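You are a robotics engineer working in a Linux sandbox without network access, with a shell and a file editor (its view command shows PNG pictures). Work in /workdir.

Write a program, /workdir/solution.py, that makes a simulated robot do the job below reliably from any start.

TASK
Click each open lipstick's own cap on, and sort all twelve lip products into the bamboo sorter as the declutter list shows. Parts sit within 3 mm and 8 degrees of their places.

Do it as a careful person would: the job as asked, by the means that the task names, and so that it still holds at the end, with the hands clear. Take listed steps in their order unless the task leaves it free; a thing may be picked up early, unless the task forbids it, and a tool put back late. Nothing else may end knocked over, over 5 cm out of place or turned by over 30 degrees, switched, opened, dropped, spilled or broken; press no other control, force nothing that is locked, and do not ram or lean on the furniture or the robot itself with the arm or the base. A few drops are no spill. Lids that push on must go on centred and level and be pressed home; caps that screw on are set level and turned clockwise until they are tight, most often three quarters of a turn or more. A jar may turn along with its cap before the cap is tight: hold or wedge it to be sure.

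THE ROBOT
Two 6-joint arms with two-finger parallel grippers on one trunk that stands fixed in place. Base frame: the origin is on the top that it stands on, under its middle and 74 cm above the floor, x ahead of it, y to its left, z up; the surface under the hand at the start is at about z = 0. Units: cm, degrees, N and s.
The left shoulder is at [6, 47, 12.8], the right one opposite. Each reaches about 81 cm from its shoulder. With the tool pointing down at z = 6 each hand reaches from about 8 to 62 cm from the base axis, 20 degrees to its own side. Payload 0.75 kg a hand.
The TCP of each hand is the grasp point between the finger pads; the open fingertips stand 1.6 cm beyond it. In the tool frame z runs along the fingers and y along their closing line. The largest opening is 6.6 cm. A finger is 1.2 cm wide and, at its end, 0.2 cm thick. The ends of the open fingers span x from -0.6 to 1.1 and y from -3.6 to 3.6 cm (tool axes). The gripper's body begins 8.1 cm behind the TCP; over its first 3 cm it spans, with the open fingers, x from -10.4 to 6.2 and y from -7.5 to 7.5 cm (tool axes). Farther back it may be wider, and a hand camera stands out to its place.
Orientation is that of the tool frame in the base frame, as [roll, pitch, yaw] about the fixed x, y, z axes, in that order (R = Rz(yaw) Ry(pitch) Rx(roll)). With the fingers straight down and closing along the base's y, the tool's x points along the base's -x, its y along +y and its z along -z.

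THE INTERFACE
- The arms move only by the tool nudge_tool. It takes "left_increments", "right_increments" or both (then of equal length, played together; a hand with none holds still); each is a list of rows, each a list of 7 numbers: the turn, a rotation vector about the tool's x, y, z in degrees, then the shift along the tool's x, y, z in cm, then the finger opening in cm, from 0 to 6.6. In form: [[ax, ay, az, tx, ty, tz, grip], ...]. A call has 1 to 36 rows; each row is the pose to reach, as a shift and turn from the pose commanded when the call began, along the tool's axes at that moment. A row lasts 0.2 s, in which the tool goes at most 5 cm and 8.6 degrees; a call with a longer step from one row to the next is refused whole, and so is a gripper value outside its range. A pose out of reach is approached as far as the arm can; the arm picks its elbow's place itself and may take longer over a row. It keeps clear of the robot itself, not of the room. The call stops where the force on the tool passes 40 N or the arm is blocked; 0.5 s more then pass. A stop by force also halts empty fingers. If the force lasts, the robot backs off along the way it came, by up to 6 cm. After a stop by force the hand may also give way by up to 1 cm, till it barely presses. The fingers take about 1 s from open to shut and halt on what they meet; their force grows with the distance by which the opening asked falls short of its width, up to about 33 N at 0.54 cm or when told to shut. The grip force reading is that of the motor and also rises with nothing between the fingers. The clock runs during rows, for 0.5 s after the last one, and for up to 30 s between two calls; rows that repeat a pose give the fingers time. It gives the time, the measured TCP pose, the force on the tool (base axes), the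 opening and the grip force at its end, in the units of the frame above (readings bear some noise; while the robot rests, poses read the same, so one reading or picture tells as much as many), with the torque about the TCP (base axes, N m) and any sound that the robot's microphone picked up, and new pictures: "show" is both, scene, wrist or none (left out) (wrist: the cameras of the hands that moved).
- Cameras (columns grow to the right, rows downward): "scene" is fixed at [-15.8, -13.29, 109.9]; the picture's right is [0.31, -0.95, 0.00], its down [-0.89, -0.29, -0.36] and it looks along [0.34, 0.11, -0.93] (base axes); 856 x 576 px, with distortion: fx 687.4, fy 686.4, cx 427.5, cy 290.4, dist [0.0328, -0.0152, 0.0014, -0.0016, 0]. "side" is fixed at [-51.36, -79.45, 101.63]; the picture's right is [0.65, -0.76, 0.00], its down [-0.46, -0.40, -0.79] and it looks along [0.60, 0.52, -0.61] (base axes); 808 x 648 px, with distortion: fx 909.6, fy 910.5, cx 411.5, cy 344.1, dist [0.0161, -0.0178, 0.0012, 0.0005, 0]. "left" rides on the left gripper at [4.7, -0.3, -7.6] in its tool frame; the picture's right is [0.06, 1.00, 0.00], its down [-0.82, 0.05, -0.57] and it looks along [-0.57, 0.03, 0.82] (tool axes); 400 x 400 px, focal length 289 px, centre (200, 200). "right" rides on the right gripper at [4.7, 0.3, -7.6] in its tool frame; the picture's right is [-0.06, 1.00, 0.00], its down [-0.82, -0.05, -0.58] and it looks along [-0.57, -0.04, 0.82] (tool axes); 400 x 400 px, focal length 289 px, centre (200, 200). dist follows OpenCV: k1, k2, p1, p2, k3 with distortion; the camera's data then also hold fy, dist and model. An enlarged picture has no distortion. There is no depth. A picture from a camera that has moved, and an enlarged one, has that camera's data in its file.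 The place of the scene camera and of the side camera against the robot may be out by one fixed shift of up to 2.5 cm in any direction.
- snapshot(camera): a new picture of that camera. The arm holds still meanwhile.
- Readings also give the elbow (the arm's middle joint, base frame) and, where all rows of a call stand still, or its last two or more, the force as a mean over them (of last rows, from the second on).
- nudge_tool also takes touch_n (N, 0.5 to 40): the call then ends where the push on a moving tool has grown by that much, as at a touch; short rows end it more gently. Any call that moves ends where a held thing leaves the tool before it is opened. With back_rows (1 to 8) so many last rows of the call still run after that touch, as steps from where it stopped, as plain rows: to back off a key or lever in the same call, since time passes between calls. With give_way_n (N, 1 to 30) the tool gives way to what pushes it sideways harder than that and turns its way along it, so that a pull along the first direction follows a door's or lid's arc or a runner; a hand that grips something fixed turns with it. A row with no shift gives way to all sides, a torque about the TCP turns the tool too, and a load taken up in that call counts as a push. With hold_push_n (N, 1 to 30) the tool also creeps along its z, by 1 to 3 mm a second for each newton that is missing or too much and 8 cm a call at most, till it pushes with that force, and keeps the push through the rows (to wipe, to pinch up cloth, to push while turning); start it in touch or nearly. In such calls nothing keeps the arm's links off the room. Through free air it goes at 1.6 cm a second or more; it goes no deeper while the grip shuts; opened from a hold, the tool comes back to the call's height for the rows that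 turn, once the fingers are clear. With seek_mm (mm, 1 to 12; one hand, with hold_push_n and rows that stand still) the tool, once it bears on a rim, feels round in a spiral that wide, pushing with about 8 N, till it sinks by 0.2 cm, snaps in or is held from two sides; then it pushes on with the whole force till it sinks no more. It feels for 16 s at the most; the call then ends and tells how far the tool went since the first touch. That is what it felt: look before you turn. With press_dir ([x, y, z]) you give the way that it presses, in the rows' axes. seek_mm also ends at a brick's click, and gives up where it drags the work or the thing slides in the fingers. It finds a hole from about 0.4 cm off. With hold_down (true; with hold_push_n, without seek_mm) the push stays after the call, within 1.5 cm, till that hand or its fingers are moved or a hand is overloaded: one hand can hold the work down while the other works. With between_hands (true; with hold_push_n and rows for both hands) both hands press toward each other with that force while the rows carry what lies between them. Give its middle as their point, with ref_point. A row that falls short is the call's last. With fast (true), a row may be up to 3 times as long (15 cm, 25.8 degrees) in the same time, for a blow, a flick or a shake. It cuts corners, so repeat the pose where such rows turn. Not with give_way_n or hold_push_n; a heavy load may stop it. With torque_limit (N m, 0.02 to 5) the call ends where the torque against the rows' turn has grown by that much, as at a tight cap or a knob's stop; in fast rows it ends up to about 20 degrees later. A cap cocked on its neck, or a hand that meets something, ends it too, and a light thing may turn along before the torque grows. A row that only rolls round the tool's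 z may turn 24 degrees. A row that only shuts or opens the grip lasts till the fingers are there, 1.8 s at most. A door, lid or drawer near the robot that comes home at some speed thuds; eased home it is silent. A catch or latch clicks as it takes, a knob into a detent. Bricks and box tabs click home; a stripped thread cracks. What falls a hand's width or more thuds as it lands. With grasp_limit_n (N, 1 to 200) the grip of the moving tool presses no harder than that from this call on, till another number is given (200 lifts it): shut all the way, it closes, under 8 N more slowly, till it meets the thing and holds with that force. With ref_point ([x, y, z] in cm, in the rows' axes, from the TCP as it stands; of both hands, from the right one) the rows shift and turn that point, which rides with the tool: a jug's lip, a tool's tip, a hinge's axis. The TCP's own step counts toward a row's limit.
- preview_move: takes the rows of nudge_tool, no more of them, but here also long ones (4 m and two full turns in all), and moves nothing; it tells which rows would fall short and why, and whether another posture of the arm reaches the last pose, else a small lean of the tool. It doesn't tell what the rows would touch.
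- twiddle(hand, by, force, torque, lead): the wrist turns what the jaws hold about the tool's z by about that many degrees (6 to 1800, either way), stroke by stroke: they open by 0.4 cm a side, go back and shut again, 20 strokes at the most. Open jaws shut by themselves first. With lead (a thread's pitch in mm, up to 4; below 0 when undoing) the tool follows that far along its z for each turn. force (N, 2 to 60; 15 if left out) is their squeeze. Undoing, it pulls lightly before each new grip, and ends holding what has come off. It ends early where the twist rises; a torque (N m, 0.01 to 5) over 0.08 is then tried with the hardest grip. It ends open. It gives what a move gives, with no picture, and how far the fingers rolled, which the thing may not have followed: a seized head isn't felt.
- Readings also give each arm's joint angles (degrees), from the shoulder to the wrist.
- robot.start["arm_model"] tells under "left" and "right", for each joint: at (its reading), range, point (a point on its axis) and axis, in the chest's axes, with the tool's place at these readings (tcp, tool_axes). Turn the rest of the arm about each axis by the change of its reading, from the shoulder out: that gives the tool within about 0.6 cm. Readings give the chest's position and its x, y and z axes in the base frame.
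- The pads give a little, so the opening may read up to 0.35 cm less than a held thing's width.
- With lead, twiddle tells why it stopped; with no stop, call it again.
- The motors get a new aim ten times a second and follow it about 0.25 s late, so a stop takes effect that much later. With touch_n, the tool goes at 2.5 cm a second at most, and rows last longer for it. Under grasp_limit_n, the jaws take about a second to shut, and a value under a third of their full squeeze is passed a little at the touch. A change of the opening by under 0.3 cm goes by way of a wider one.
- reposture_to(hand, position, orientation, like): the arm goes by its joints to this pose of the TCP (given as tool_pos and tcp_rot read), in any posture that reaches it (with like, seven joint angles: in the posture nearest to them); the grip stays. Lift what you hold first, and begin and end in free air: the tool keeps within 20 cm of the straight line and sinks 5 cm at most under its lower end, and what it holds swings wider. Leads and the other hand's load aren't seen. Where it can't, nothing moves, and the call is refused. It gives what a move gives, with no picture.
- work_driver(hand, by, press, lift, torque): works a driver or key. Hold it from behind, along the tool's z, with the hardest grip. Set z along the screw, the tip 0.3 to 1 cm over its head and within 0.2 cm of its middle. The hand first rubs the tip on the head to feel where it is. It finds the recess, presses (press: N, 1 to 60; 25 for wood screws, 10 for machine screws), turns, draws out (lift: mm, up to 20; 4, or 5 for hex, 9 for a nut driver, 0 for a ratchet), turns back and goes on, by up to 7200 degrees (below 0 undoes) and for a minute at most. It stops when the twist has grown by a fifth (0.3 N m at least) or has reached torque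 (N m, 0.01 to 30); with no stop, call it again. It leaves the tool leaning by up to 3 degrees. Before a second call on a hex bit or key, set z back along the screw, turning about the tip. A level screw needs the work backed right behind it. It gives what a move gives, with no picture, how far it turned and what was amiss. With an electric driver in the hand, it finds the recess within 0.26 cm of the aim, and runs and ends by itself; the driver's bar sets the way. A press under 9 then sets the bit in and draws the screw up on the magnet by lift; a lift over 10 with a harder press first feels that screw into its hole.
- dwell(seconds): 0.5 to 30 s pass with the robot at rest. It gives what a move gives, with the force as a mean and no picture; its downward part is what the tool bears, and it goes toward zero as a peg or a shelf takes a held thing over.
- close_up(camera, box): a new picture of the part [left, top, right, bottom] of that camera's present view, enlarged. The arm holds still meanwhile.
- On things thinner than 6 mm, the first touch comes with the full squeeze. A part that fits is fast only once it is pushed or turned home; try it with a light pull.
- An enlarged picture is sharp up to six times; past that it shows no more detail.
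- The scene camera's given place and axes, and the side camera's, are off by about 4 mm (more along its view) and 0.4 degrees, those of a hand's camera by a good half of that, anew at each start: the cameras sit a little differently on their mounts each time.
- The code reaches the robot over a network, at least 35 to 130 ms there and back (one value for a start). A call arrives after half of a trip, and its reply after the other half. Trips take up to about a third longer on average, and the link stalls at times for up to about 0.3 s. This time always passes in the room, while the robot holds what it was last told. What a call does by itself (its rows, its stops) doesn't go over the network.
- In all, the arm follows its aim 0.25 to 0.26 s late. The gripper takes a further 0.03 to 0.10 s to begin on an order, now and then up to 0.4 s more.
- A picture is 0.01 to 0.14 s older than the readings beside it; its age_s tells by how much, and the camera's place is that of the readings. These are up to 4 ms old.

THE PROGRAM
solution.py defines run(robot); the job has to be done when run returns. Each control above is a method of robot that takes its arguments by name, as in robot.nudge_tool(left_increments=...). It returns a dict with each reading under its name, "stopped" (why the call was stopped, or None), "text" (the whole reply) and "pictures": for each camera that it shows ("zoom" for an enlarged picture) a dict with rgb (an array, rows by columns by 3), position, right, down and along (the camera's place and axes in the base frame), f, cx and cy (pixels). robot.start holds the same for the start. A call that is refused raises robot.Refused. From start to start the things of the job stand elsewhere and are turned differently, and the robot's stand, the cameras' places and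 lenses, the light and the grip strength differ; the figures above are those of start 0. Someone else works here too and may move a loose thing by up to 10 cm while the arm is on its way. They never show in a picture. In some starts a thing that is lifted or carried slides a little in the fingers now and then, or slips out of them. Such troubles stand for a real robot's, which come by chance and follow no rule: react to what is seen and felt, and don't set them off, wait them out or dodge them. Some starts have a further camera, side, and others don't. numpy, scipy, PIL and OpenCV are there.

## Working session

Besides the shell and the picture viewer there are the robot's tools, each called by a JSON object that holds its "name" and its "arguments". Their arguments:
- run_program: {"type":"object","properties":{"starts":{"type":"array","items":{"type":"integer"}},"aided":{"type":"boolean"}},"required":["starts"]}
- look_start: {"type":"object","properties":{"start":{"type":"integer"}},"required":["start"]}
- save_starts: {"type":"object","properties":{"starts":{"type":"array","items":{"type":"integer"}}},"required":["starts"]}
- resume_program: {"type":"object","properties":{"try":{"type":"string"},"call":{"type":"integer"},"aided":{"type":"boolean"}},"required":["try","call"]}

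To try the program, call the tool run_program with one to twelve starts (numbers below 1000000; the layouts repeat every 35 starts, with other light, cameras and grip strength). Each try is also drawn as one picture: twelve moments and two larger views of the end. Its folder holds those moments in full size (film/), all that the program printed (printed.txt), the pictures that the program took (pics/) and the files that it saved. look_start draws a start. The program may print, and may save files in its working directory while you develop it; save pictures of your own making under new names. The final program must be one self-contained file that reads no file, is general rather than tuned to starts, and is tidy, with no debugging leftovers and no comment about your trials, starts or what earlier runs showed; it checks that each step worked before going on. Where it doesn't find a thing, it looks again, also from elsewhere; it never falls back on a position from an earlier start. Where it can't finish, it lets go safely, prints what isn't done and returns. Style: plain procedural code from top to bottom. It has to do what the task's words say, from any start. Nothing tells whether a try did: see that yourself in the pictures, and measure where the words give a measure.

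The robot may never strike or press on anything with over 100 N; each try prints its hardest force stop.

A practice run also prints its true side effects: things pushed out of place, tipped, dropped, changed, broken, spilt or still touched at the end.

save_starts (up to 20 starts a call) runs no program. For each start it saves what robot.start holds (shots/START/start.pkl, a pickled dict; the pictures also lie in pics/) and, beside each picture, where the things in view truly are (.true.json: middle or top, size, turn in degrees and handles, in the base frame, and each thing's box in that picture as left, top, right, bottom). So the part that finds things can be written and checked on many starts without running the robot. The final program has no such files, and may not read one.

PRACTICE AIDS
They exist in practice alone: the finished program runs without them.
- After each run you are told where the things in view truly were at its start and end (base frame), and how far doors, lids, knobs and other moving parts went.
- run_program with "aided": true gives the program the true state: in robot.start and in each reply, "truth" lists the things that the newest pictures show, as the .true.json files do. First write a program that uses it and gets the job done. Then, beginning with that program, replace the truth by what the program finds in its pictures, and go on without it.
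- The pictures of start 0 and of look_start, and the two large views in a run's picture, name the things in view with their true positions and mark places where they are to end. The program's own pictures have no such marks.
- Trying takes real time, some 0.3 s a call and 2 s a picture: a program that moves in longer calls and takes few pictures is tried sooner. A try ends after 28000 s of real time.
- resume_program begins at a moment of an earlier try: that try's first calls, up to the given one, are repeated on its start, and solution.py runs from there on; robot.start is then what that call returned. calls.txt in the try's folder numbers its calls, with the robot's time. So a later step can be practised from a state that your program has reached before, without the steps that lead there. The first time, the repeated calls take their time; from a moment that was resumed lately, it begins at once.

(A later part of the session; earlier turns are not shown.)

View /workdir/v/a.png

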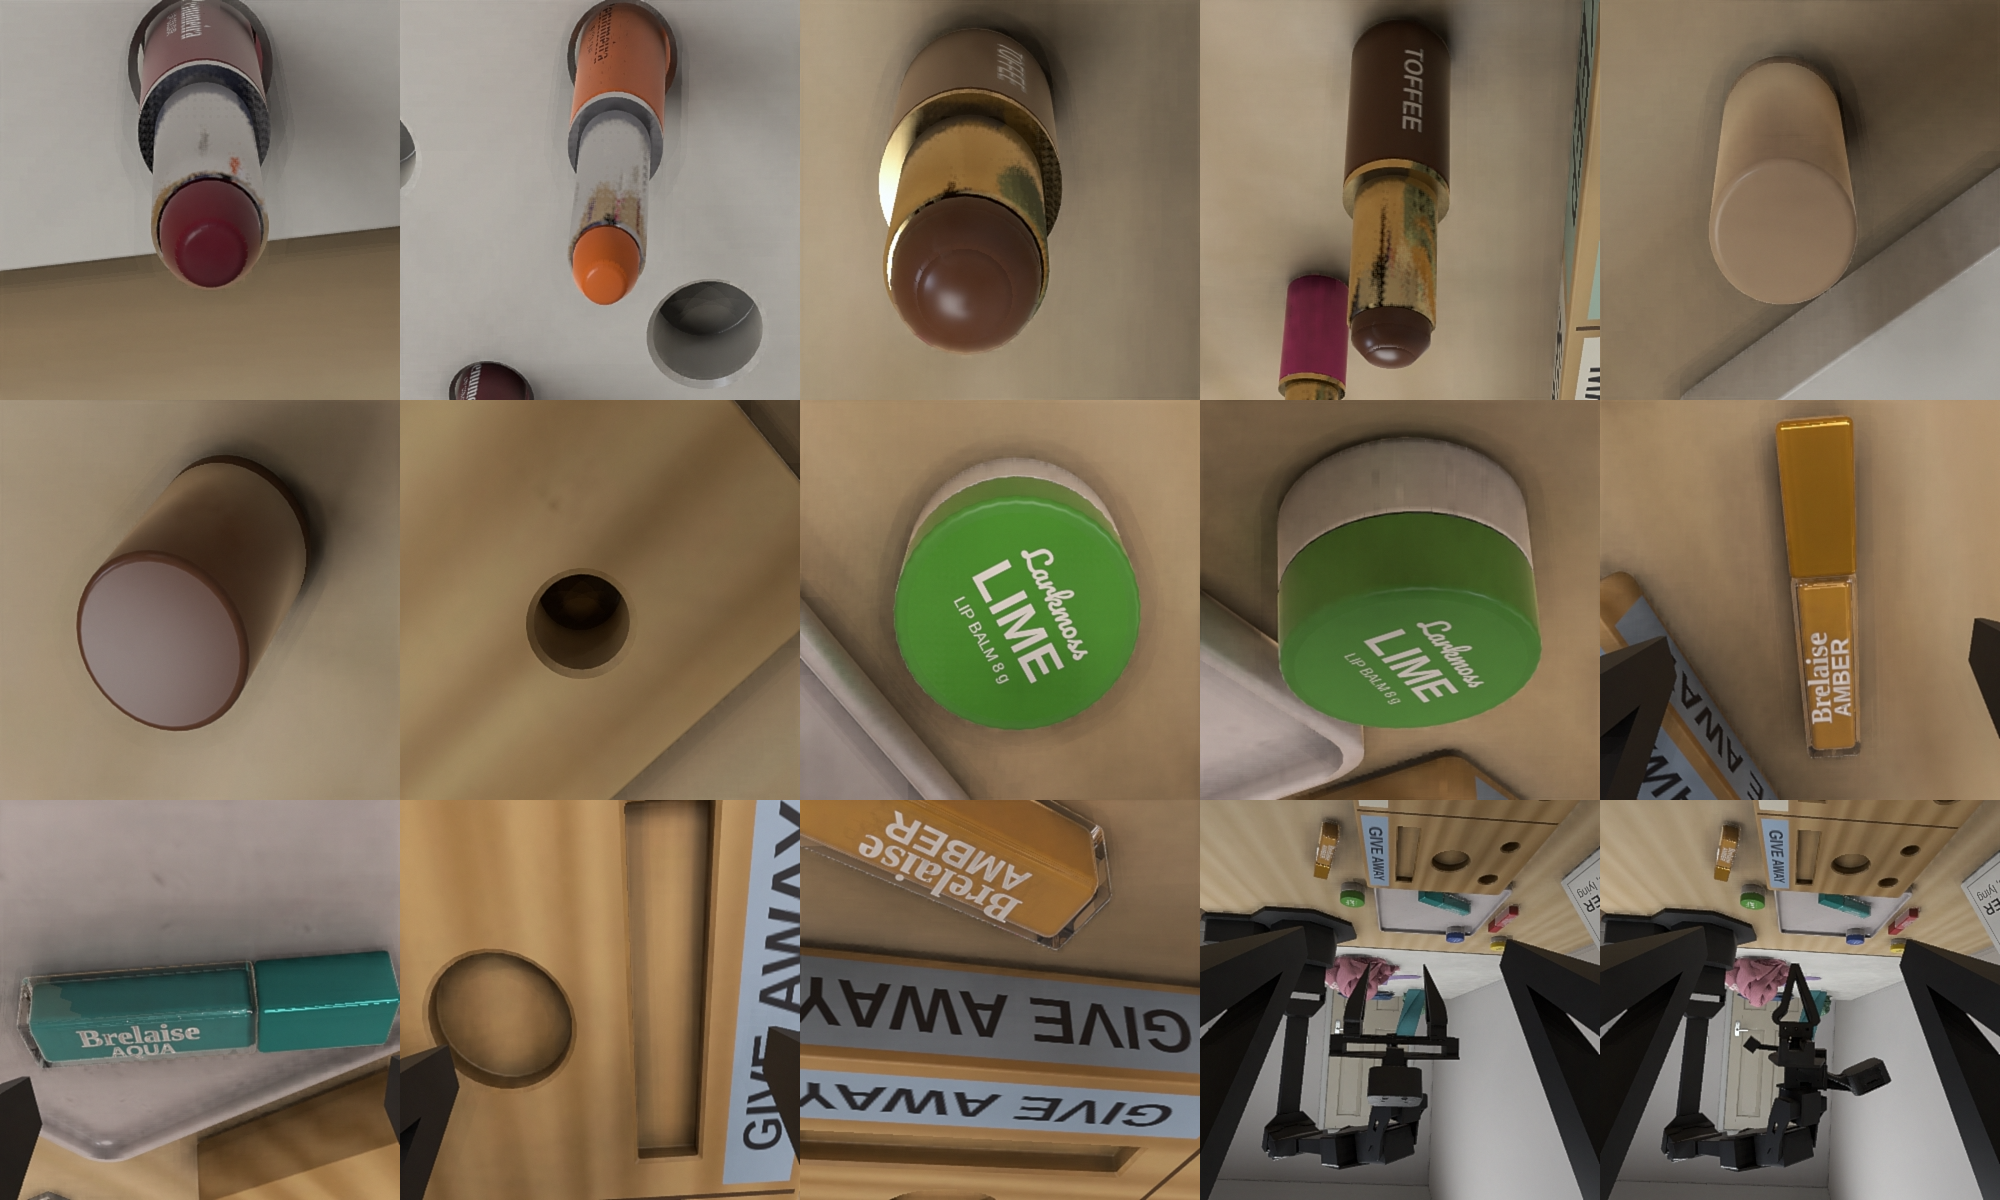

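```bash
cd /workdir && ls && cat src/10_geometry.py src/20_motion.py
```

```text
__pycache__
allt.pkl
an1.py
an2.py
base.py
build.sh
dev.py
exp.py
fit1.py
lib.py
mont.py
pics
runs
shots
solution.py
src
start0
t2.py
t3.py
t_fix.py
t_fix2.py
tab.py
v
import itertools

import cv2
import numpy as np
from scipy.optimize import least_squares
from scipy.spatial.transform import Rotation

# ---------------------------------------------------------------------------
# Geometry and kinematics
# ---------------------------------------------------------------------------

DEG = np.pi / 180
UP = np.array([0.0, 0.0, 1.0])
SIDES = ('left', 'right')
SHOULDER = {'left': np.array([6.0, 47.0, 12.8]), 'right': np.array([6.0, -47.0, 12.8])}
UPPER_ARM, UPPER_ARM_BEND, FOREARM, HAND = np.hypot(6, 30), np.arctan2(6, 30), 30.0, 20.0
FLANGE = np.array([[0, 0, 1], [0, 1, 0], [-1, 0, 0.0]])
OPEN = 6.6
inv = np.linalg.inv
norm = np.linalg.norm

W = {}  # all that is known of the robot and the table during a run


def rx(a):
    return np.array([[1, 0, 0], [0, np.cos(a), -np.sin(a)], [0, np.sin(a), np.cos(a)]])


def ry(a):
    return np.array([[np.cos(a), 0, np.sin(a)], [0, 1, 0], [-np.sin(a), 0, np.cos(a)]])


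def rz(a):
    return np.array([[np.cos(a), -np.sin(a), 0], [np.sin(a), np.cos(a), 0], [0, 0, 1]])


def unit(v):
    return v / (norm(v, axis=-1, keepdims=True) + 1e-12)


def wrap(degrees):
    return (degrees + 180) % 360 - 180


def azimuth(v):
    return np.arctan2(v[1], v[0]) / DEG


def pose(turn, place):
    T = np.eye(4)
    T[:3, :3], T[:3, 3] = turn, place
    return T


def flat(x, y, yaw, z=0.0):
    return pose(rz(yaw * DEG), [x, y, z])


def twist(x):
    """Pose from a rotation vector in degrees and a shift."""
    return pose(cv2.Rodrigues(np.asarray(x[:3], float) * DEG)[0], x[3:6])


def untwist(T):
    return np.r_[Rotation.from_matrix(T[:3, :3]).as_rotvec(degrees=True), T[:3, 3]]


def shifted(T, shift):
    return pose(T[:3, :3], T[:3, 3] + shift)


def carry(T, points):
    return np.asarray(points) @ T[:3, :3].T + T[:3, 3]


def tool_pose(place, heading, tilt):
    """Fingers down, leaning by tilt toward the heading; the hand camera looks that way too."""
    return pose(rz(heading * DEG) @ ry(-tilt * DEG) @ np.diag([-1.0, 1, -1]), place)


def arm_points(side, q):
    """Elbow, wrist and the forearm's axes."""
    upper = rz(q[0]) @ ry(q[1])
    elbow = SHOULDER[side] + upper @ [6, 0, 30]
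    fore = upper @ ry(q[2] - np.pi / 2)
    return elbow, elbow + FOREARM * fore[:, 0], fore


def forward(side, q):
    _, wrist, fore = arm_points(side, q)
    turn = fore @ rx(q[3]) @ ry(q[4]) @ rx(q[5])
    return pose(turn @ FLANGE, wrist + HAND * turn[:, 0])


def inverse(side, T):
    """Joint angles, elbow up and wrist unflipped; a stretched arm if T is too far away."""
    turn = T[:3, :3] @ FLANGE.T
    wrist = T[:3, 3] - HAND * turn[:, 0] - SHOULDER[side]
    waist, radius, span = np.arctan2(wrist[1], wrist[0]), np.hypot(*wrist[:2]), norm(wrist)
    cosine = (span ** 2 + UPPER_ARM ** 2 - FOREARM ** 2) / (2 * span * UPPER_ARM)
    upper = np.arctan2(wrist[2], radius) + np.arccos(min(cosine, 1))
    fore = np.arctan2(wrist[2] - UPPER_ARM * np.sin(upper), radius - UPPER_ARM * np.cos(upper))
    shoulder = np.pi / 2 - upper - UPPER_ARM_BEND
    M = (rz(waist) @ ry(-fore)).T @ turn
    return np.array([waist, shoulder, np.pi / 2 - shoulder - fore, np.arctan2(M[1, 0], -M[2, 0]),
                     np.arccos(np.clip(M[0, 0], -1, 1)), np.arctan2(M[0, 1], M[0, 2])])


def gravity_load(q):
    """The weight's moment about each joint, in units of about its largest value."""
    elbow = (ry(q[1]) @ [6, 0, 30])[0]
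    fore = ry(q[1] + q[2] - np.pi / 2)
    rolled = fore @ rx(q[3])
    hand = (rolled @ ry(q[4]))[:, 0]
    moment = np.cross(hand, -UP)
    outer = 1.35 * FOREARM * fore[0, 0] + 8 * hand[0]
    return np.array([0, (2.1 * elbow + outer) / 70, outer / 40, moment @ fore[:, 0], moment @ rolled[:, 1], 0])


def joint_error(q, calibration):
    """True joint angles less the ones read: zero offsets and bending under weight."""
    return (calibration[:6] + calibration[6:12] * gravity_load(q)) * DEG


def true_pose(side, read, calibration=None):
    q = inverse(side, read)
    calibration = W['calibration'][side] if calibration is None else calibration
    return forward(side, q + joint_error(q, calibration)) @ inv(forward(side, q)) @ read


def joints_for(side, T):
    """The joint readings at which the tool truly is at T."""
    q = inverse(side, T)
    return q - joint_error(q, W['calibration'][side])


# ---------------------------------------------------------------------------
# Moving
# ---------------------------------------------------------------------------

def call(name, **arguments):
    """Calls the robot and keeps the readings of its reply."""
    return remember(getattr(W['robot'], name)(**arguments))


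def remember(reply):
    for side in SIDES:
        if side + '_tool_pos' in reply:
            turn = Rotation.from_euler('xyz', reply[side + '_tcp_rot'], degrees=True).as_matrix()
            W['read'][side] = pose(turn, reply[side + '_tool_pos'])
            W['width'][side] = reply[side + '_gripper_width']
    return reply


def tool(side):
    return true_pose(side, W['read'][side])


def joints(side):
    return inverse(side, W['read'][side])


def lag(q, direction):
    """How far the joints rest from their command after moving in these directions: sag and friction."""
    load = gravity_load(q)
    sag = np.array([0, 0.72 * load[1], 0.05, 0.5 * load[3], 0.5 * load[4], 0])
    friction = np.array([0.17, 0.1 + 0.6 * abs(load[1]), 0.45, 0.2, 0.3, 0.3])
    return (sag - friction * direction) * DEG


def play(side, aims, step=3.0, hold=0, **options):
    """Commands the tool through these poses. Returns the last reply; a stop ends the path."""
    path, last = [], W['aim'][side]
    for aim in aims:
        change = untwist(inv(last) @ aim)
        count = int(np.ceil(max(norm(change[:3]) / 7, norm(change[3:]) / step, 1e-6)))
        path += [last @ twist(change * (i + 1) / count) for i in range(count)]
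        last = aim
    path += [last] * hold
    for first in range(0, len(path), 36):
        part = path[first:first + 36]
        rows = [[*untwist(inv(W['aim'][side]) @ T).tolist(), W['opening'][side]] for T in part]
        reply = call('nudge_tool', **{side + '_increments': rows}, **options)
        W['aim'][side] = part[-1]
        if reply['stopped']:
            W['aim'][side] = W['read'][side]
            break
    return reply


def joint_path(side, start, end):
    change = np.abs(end - start) / DEG
    count = int(np.ceil(max((change / [3, 3, 4, 6, 6, 6.5]).max(), 1e-6)))
    return [start + (end - start) * (i + 1) / count for i in range(count)]


def swing(side, *stations):
    """Goes by the joints through the given true tool poses."""
    path = [joints(side)]
    for T in stations:
        path += joint_path(side, path[-1], joints_for(side, T))
    path = np.array(path)
    offset = inverse(side, W['aim'][side]) - path[0]
    final = -lag(path[-1], np.tanh((path[-1] - path[-2]) / (0.1 * DEG)))
    blend = np.minimum(1, np.arange(1, len(path)) / min(4, len(path) - 1))[:, None]
    aims = path[1:] + offset * (1 - blend) + final * blend
    return play(side, [forward(side, q) for q in aims], step=4.5, hold=1)


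def set_opening(side, opening, **options):
    W['opening'][side] = opening
    return play(side, [W['aim'][side]], hold=1, **options)


def anchor(side):
    """Makes the commanded pose known again, by ordering the arm to where it is."""
    read = W['read'][side]
    angles = Rotation.from_matrix(read[:3, :3]).as_euler('xyz', degrees=True)
    call('reposture_to', hand=side, position=read[:3, 3].tolist(), orientation=angles.tolist())
    W['aim'][side] = read
```

```bash
cd /workdir && cat src/30_vision.py src/40_fixtures.py src/50_calibration.py
```

```text
# ---------------------------------------------------------------------------
# Pictures and the fitting of outlines to them
# ---------------------------------------------------------------------------

def given_pose(picture):
    axes = np.c_[picture['right'], picture['down'], picture['along']]
    return pose(Rotation.from_matrix(axes).as_matrix(), picture['position'])


def make_view(rgb, camera_pose, f, cx, cy):
    """A pinhole picture. 'log' is its logarithm, in which shade is only an offset."""
    return {'rgb': rgb, 'log': np.log(rgb.astype(np.float32) + 6), 'pose': camera_pose, 'f': f,
            'centre': np.array([cx - 0.5, cy - 0.5]), 'hidden': np.zeros(rgb.shape[:2], bool)}


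def project(view, points):
    local = (points - view['pose'][:3, 3]) @ view['pose'][:3, :3]
    return view['f'] * local[..., :2] / np.maximum(local[..., 2:], 0.1) + view['centre']


def sight_line(view, pixel):
    xy = (np.asarray(pixel) - view['centre']) / view['f']
    return np.concatenate([xy, np.ones_like(xy[..., :1])], -1) @ view['pose'][:3, :3].T


def at_height(view, pixel, z):
    line = sight_line(view, pixel)
    return view['pose'][:3, 3] + line * (z - view['pose'][2, 3]) / line[..., 2:]


def pixels_per_cm(view, point):
    return view['f'] / max((point - view['pose'][:3, 3]) @ view['pose'][:3, 2], 1.0)


def sample(image, pixels):
    """Bilinear lookup, zero outside of the image; the last axis holds the channels."""
    count = pixels.size // 2
    padded = np.zeros((count // 1024 + 1, 1024, 2), np.float32)
    padded.reshape(-1, 2)[:count] = pixels.reshape(-1, 2)
    values = cv2.remap(image, padded, None, cv2.INTER_LINEAR)
    return values.reshape(padded.size // 2, -1)[:count].reshape(*pixels.shape[:-1], -1)


def in_sight(view, pixels):
    height, width = view['hidden'].shape
    column = np.clip(pixels[..., 0], 0, width - 1).astype(int)
    row = np.clip(pixels[..., 1], 0, height - 1).astype(int)
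    return ((pixels > 2) & (pixels < [width - 3, height - 3])).all(-1) & ~view['hidden'][row, column]


def gradients(view):
    if 'gradients' not in view:
        smooth = cv2.GaussianBlur(view['log'], (0, 0), 0.9)
        view['gradients'] = [cv2.Sobel(smooth, cv2.CV_32F, dx, 1 - dx, scale=1 / 8) for dx in (1, 0)]
    return view['gradients']


def edge_field(view, blur):
    """Edge directions as doubled angles, with a strength that saturates, spread over blur pixels."""
    gx, gy = gradients(view)
    field = np.dstack([(gx * gx - gy * gy).sum(2), (2 * gx * gy).sum(2)])
    field /= norm(field, axis=2, keepdims=True) + 0.035 ** 2
    field[view['hidden']] = 0
    return cv2.GaussianBlur(field, (0, 0), blur) * max(1.0, 0.7 * blur)


def drawn(view, outline):
    """Pixels and unit normals of an outline, given as rows of a point and its tangent."""
    pixels = project(view, outline[..., :3])
    along = unit(project(view, outline[..., :3] + 0.01 * outline[..., 3:6]) - pixels)
    return pixels, np.stack([along[..., 1], -along[..., 0]], -1)


def edge_support(field, pixels, normals):
    seen = sample(field, pixels)
    nx, ny = normals[..., 0], normals[..., 1]
    return seen[..., 0] * (nx * nx - ny * ny) + seen[..., 1] * 2 * nx * ny


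def fit_edges(view, draw, spread, reaches):
    """Moves the outline draw(x) onto the nearest edges, from x = 0 with a prior of that spread.

    Returns x, the share of the visible outline that lies on an edge, the number of visible
    points and the information matrix of x.
    """
    gx, gy = gradients(view)
    x, prior = np.zeros(len(spread)), np.diag(1 / np.asarray(spread, float) ** 2)
    for reach in reaches:
        pixels, normals = draw(x)
        seen = in_sight(view, pixels)
        if seen.sum() < 8:
            return x, 0.0, 0, prior
        pixels, normals = pixels[seen], normals[seen]
        slope = np.stack([((draw(x + 1e-3 * step)[0][seen] - pixels) * normals).sum(1) * 1e3
                          for step in np.eye(len(x))], 1)
        steps = np.linspace(-reach, reach, 33)
        probes = pixels[:, None] + steps[:, None] * normals[:, None]
        dx, dy, nx, ny = sample(gx, probes), sample(gy, probes), normals[:, None, :1], normals[:, None, 1:]
        across = norm(dx * nx + dy * ny, axis=2) - 0.7 * norm(dx * ny - dy * nx, axis=2)
        across *= in_sight(view, probes)
        peaks = np.zeros_like(across)
        peaks[:, 1:-1] = across[:, 1:-1] * (across[:, 1:-1] >= np.maximum(across[:, :-2], across[:, 2:]))
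        best = (np.sqrt(np.maximum(peaks, 0)) * np.exp(-(steps / reach) ** 2)).argmax(1)
        offset, strength = steps[best], np.clip(peaks[np.arange(len(best)), best] / 0.04, 0, 1)
        change = np.zeros(len(x))
        for scale in (1.0, 0.5, 0.3, 0.25, 0.25):
            weight = strength / (1 + ((offset - slope @ change) / (scale * reach)) ** 2)
            information = slope.T @ (weight[:, None] * slope) + prior
            change = np.linalg.solve(information, slope.T @ (weight * offset) - prior @ x)
        x = x + change
    on_edge = (np.abs(offset - slope @ change) < 0.5 * reaches[-1]) & (strength > 0.3)
    return x, on_edge.mean(), len(offset), information


def circle(centre, radius, count):
    angle = np.linspace(0, 2 * np.pi, count, endpoint=False)
    c, s, zero = np.cos(angle), np.sin(angle), np.zeros(count)
    return np.c_[centre + radius * np.c_[c, s, zero], -s, c, zero]


def segment(a, b, step):
    a, b = np.asarray(a, float), np.asarray(b, float)
    count = max(2, int(norm(b - a) / step))
    return np.c_[a + np.outer((np.arange(count) + 0.5) / count, b - a), np.tile(unit(b - a), (count, 1))]


def rectangle(centre, half_x, half_y, step):
    corners = np.asarray(centre) + np.array([[1, -1, 0], [1, 1, 0], [-1, 1, 0], [-1, -1, 0]]) * [half_x, half_y, 0]
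    return np.vstack([segment(corners[i - 1], corners[i], step) for i in range(4)])


def placed(T, outline):
    return np.c_[carry(T, outline[:, :3]), outline[:, 3:6] @ T[:3, :3].T]


# ---------------------------------------------------------------------------
# The sorter, the rack, the tray and the list
# ---------------------------------------------------------------------------

SORTER_TOP, RACK_TOP, TRAY_RIM = 3.0, 2.2, 1.4
SECTIONS = (12.8, 0.0, -12.8)  # KEEP, MAYBE and GIVE AWAY along the sorter's y
HOLLOWS = {'slim': (5.6, 3.0), 'wide': (5.6, -3.0), 'pot': (0.7, 0.0), 'gloss': (-3.8, 0.0)}
MOUTH = {'slim': 0.82, 'wide': 1.12, 'pot': 1.97}
RACK_HOLES = [((u, v), 'slim' if size == 's' else 'wide')
              for u, row in ((5.2, 'swsw'), (0, 'wssw'), (-5.2, 'swws'))
              for v, size in zip((6.9, 2.3, -2.3, -6.9), row)]
SHEET = pose(ry(-60 * DEG), [0, 0, 0])  # x up the sheet, y to its left, from the middle of its foot
COLUMNS = (13.7, 0.0, -13.7)
ICONS = {'slim': (18.6, 0.8, 0.3), 'wide': (13.3, 0.6, 0.5), 'pot': (9.4, 0.4, 1.0), 'gloss': (3.65, 0.3, 0.6)}


def sorter_outline(step):
    parts = [rectangle([0, 0, SORTER_TOP], 8.2, 19.5, 2 * step)]
    for middle in SECTIONS:
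        for kind, radius in MOUTH.items():
            u, v = HOLLOWS[kind]
            parts.append(circle([u, middle + v, SORTER_TOP], radius, int(10 * radius / step)))
        parts.append(rectangle([HOLLOWS['gloss'][0], middle, SORTER_TOP], 1.0, 4.8, step))
        parts.append(rectangle([-6.68, middle, SORTER_TOP], 1.09, 5.92, step))
    for v in (6.5, 6.3, -6.3, -6.5):
        parts.append(segment([8, v, SORTER_TOP], [-8, v, SORTER_TOP], step))
    return np.vstack(parts)


def rack_outline(step):
    holes = [circle([u, v, RACK_TOP], MOUTH[kind], int(10 * MOUTH[kind] / step)) for (u, v), kind in RACK_HOLES]
    return np.vstack(holes + [rectangle([0, 0, RACK_TOP], 7.5, 9.0, step)])


def tray_outline(step):
    return rectangle([0, 0, TRAY_RIM], 8.9, 9.9, step / 2)


def list_outline(step):
    parts = [rectangle([14.85, 0, 0], 14.85, 21, step)]
    for middle in COLUMNS:
        parts += [rectangle([13.3, middle, 0], 12.6, 6.5, step),
                  segment([22.7, middle - 6.5, 0], [22.7, middle + 6.5, 0], step),
                  rectangle([19.7, middle + 4.05, 0], 2.35, 0.55, step / 2),
                  rectangle([14.3, middle + 4.05, 0], 2.1, 0.87, step / 2),
                  rectangle([9.4, middle + 4.05, 0], 0.72, 1.55, step / 2),
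                  rectangle([3.65, middle + 4.05, 0], 0.6, 2.2, step / 2)]
    return placed(SHEET, np.vstack(parts))


def base_plate_outline(eye):
    """The outer edges of the arms' octagonal base plates, as seen from the eye."""
    parts = []
    for side, angle in itertools.product(SIDES, range(-135, 136, 45)):
        out, along = rz(angle * DEG)[:, 0], rz(angle * DEG)[:, 1]
        middle = SHOULDER[side] * [1, 1, 0] + 10.2 * out
        middle[2] = 0 if (eye - middle) @ out > 0 else 0.85
        parts.append(segment(middle - 3.8 * along, middle + 3.8 * along, 0.4))
    return np.vstack(parts)


FIXTURES = {  # outline, and the stretch of x, y and yaw in which to search
    'sorter': (sorter_outline, (18, 48), (-14, 18), (-30, 30)),
    'rack': (rack_outline, (20, 50), (20, 52), (-180, 180)),
    'tray': (tray_outline, (18, 52), (-46, -14), (-90, 90)),
    'list': (list_outline, (34, 62), (-18, 16), (-24, 24)),
}


def search_fixture(view, name):
    """The fixture's pose on the table, and the share of its outline that the picture bears out."""
    outline, xs, ys, yaws = FIXTURES[name]
    grid = np.stack(np.meshgrid(np.arange(*xs, 0.5), np.arange(*ys, 0.5), 0), -1).reshape(-1, 1, 3)
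    middle = grid.mean((0, 1))
    scale = pixels_per_cm(view, middle)
    field, coarse, found = edge_field(view, 0.25 * scale), outline(2.0), []
    camera = view['pose'][:3, :3]
    local_grid = (grid @ camera).astype(np.float32)
    for yaw in np.arange(*yaws, 3.0 if name == 'rack' else 2.0):
        turned = placed(flat(0, 0, yaw), coarse)
        normals = drawn(view, placed(pose(np.eye(3), middle), turned))[1].astype(np.float32)
        local = local_grid + ((turned[:, :3] - view['pose'][:3, 3]) @ camera).astype(np.float32)
        pixels = np.stack([local[..., i] / local[..., 2] * float(view['f']) + float(view['centre'][i])
                           for i in (0, 1)], -1)
        scores = edge_support(field, pixels, normals).mean(1)
        found.append((scores.max(), *grid[scores.argmax(), 0, :2], yaw))
    fits = [fit_fixture(view, name, flat(*start[1:]), 0.6 * scale) for start in sorted(found)[-4:]]
    return max(fits, key=lambda fit: fit[1])


def fit_fixture(view, name, start, reach):
    outline = FIXTURES[name][0](0.5)

    def moved(x):
        return start @ flat(*x)

    x, share, count, _ = fit_edges(view, lambda x: drawn(view, placed(moved(x), outline)), [2, 2, 5],
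                                   np.geomspace(max(reach, 2.5), 2.5, 5))
    return moved(x), share * min(1, count / (0.5 * len(outline)))


def fit_camera(view, outline, spread, reach):
    """The camera's pose from a known outline, with the share on edges, count and information."""
    def draw(x):
        return drawn(dict(view, pose=view['pose'] @ twist(x)), outline)

    x, share, count, information = fit_edges(view, draw, spread, np.geomspace(reach, 2, 6))
    return view['pose'] @ twist(x), share, count, information


# ---------------------------------------------------------------------------
# Cameras and their calibration
# ---------------------------------------------------------------------------

CALIBRATION_SPREAD = np.array([1.5, 1.5, 1.5, 2.5, 2.5, 1.5,  # joint offsets
                               0.01, 0.7, 0.7, 0.5, 0.7, 0.01,  # bending
                               0.25, 0.25, 0.25, 0.17, 0.17, 0.17])  # the camera on its mount


def camera_on_tool(side, calibration=None):
    return W['mount'][side] @ twist((W['calibration'][side] if calibration is None else calibration)[12:])


def hand_view(side, around=None, least=67):
    """A picture from the hand's camera, enlarged to the given points if there are any."""
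    if around is None:
        picture = call('snapshot', camera=side)['pictures'][side]
    else:
        pixels = project({'pose': tool(side) @ camera_on_tool(side), **W['lens'][side]}, np.asarray(around))
        size = np.clip(np.ptp(pixels, axis=0).max(), least, 400)
        corner = np.clip((pixels.min(0) + pixels.max(0) - size) / 2, 0, 400 - size)
        picture = call('close_up', camera=side, box=[int(v) for v in (*corner, *(corner + size))])['pictures']['zoom']
    W['read'][side] = given_pose(picture) @ inv(W['mount'][side])
    view = make_view(picture['rgb'], tool(side) @ camera_on_tool(side), picture['f'], picture['cx'], picture['cy'])
    view.update(side=side, read=W['read'][side], tool=tool(side), hidden=finger_mask(view['rgb']))
    return view


def finger_mask(rgb):
    dark = (cv2.GaussianBlur(rgb, (0, 0), 1).max(2) < 50).astype(np.uint8)
    count, labels, stats, _ = cv2.connectedComponentsWithStats(cv2.morphologyEx(dark, cv2.MORPH_OPEN, np.ones((5, 5))))
    large = np.isin(labels, [i for i in range(1, count) if stats[i, cv2.CC_STAT_AREA] > 5000])
    return cv2.dilate(large.astype(np.uint8), np.ones((9, 9))) > 0


def room_view(camera, around=None, detail=18):
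    """A picture from a fixed camera. Round given points it is pieced together at detail pixels per cm."""
    whole = W['robot'].start['pictures'][camera]
    size = np.array(whole['rgb'].shape[1::-1])
    camera_pose = W['room_pose'][camera]
    if around is None:
        picture = call('close_up', camera=camera, box=[0, 0, *size.tolist()])['pictures']['zoom']
        return make_view(picture['rgb'], camera_pose, picture['f'], picture['cx'], picture['cy'])
    lens = {'pose': camera_pose, 'f': whole['f'], 'centre': np.array([whole['cx'], whole['cy']])}
    pixels = np.clip(project(lens, np.asarray(around, float)), 0, size)
    low, high = pixels.min(0), pixels.max(0)
    zoom = np.clip(detail / pixels_per_cm(lens, np.mean(around, 0)), 1, 6)
    counts = np.maximum(1, np.ceil((high - low) * zoom / size - 0.15)).astype(int)
    cell = (high - low) / counts
    f, centre = whole['f'] * zoom, (lens['centre'] - low) * zoom
    rgb = np.zeros((*np.ceil((high - low) * zoom).astype(int)[::-1], 3), np.uint8)
    covered = np.zeros(rgb.shape[:2], bool)
    for index in itertools.product(*map(range, counts)):
        box = np.clip([low + cell * index - 5, low + cell * (np.array(index) + 1) + 5], 0, size)
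        picture = call('close_up', camera=camera, box=box.round().astype(int).ravel().tolist())['pictures']['zoom']
        k = f / picture['f']
        affine = np.c_[k * np.eye(2), centre - 0.5 - k * (np.array([picture['cx'], picture['cy']]) - 0.5)]
        inside = cv2.warpAffine(np.full(picture['rgb'].shape[:2], 255, np.uint8), affine, rgb.shape[1::-1]) == 255
        rgb[inside] = cv2.warpAffine(picture['rgb'], affine, rgb.shape[1::-1], flags=cv2.INTER_CUBIC,
                                     borderMode=cv2.BORDER_REPLICATE)[inside]
        covered |= inside
    view = make_view(rgb, camera_pose, f, *centre)
    view['hidden'] = ~covered
    return view


def place_room_camera(view, sorter):
    """Fits a fixed camera to the base plates and the sorter together.

    Returns the camera's pose, the sorter's pose and how well the latter is known.
    """
    plates, outline = base_plate_outline(view['pose'][:3, 3]), sorter_outline(0.5)
    scale = pixels_per_cm(view, sorter[:3, 3])
    steps = np.arange(-3.5, 3.6, 0.25)
    shifts = np.stack(np.meshgrid(steps, steps, 0), -1).reshape(-1, 1, 3)
    support = edge_support(edge_field(view, 0.2 * scale), project(view, plates[:, :3] - shifts), drawn(view, plates)[1])
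    shift = shifts[support.mean(1).argmax(), 0]
    camera, sorter = shifted(view['pose'], shift), shifted(sorter, shift)

    def draw(x):
        return drawn(dict(view, pose=camera @ twist(x[:6])), np.vstack([plates, placed(sorter @ flat(*x[6:]), outline)]))

    x, _, _, information = fit_edges(view, draw, [0.4] * 3 + [2] * 6, np.geomspace(max(0.9 * scale, 3), 2, 8))
    return camera @ twist(x[:6]), sorter @ flat(*x[6:]), np.sqrt(np.diag(inv(information))[6:]) + 0.04


def find_hand_camera(view, outline, span):
    """Searches turns of the camera of up to span degrees for the outline, then fits its pose."""
    field, sparse = edge_field(view, 2.5), outline[::3]
    angles = np.arange(-span, span + 0.1, 0.7)
    turns = Rotation.from_rotvec([[a, b, 0] for a in angles for b in angles], degrees=True).as_matrix()
    found = []
    for roll, nearer in itertools.product(np.linspace(-span, span, 7) * 0.6, np.linspace(-span, span, 3) / 8):
        camera = view['pose'] @ twist([0, 0, roll, 0, 0, nearer])
        pixels, normals = drawn(dict(view, pose=camera), sparse)
        near = (np.abs(pixels - 200) < 260).all(1)
        local = carry(inv(camera), sparse[near, :3]) @ turns
        pixels = view['f'] * local[..., :2] / local[..., 2:] + view['centre']
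        scores = edge_support(field, pixels, normals[near]).sum(1)
        found.append((scores.max(), camera @ pose(turns[scores.argmax()], 0)))
    starts = sorted(found, key=lambda item: item[0])[-2:]
    gradients(view)
    fits = [fit_camera(dict(view, pose=start), outline, [5, 5, 5, 3, 3, 3], 7) for _, start in starts]
    return max(fits, key=lambda fit: fit[1] * fit[2])


def sight_fixture(view, name, span):
    """Adds what a hand's picture shows of a fixture to the calibration. Tells whether it was found."""
    camera, share, count, information = find_hand_camera(view, placed(W[name], FIXTURES[name][0](0.4)), span)
    if share < 0.55 or count < 120:
        return False
    noise = inv(information) + np.diag([0.15, 0.15, 0.1, 0.04, 0.04, 0.04]) ** 2
    W['sightings'].append((view['side'], view['read'], name, inv(W[name]) @ camera, np.linalg.cholesky(inv(noise)).T))
    calibrate()
    return True


def calibrate():
    """Fits both arms' errors, and the shift of the table as the fixed cameras saw it, to all sightings."""
    def residuals(x):
        arms, shift, out = dict(zip(SIDES, x[:36].reshape(2, 18))), flat(*x[36:]), []
        for side, read, name, relative, weight in W['sightings']:
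            camera = true_pose(side, read, arms[side]) @ camera_on_tool(side, arms[side])
            out.append(weight @ untwist(inv(shift @ W[name] @ relative) @ camera))
        total = W['table_shift'] + x[36:]
        return np.concatenate(out + [arms[side] / CALIBRATION_SPREAD for side in SIDES] + [total / W['table_spread']])

    start = np.r_[W['calibration']['left'], W['calibration']['right'], 0, 0, 0]
    x = least_squares(residuals, start, loss='soft_l1', f_scale=2.5, max_nfev=6).x
    W['calibration'] = dict(zip(SIDES, x[:36].reshape(2, 18)))
    W['table_shift'] = W['table_shift'] + x[36:]
    shift = flat(*x[36:])
    for name in FIXTURES:
        W[name] = shift @ W[name]
    for camera in W['room_pose']:
        W['room_pose'][camera] = shift @ W['room_pose'][camera]
    for thing in W['things'].values():
        if thing['pose'] is not None:
            thing['pose'] = shift @ thing['pose']
```

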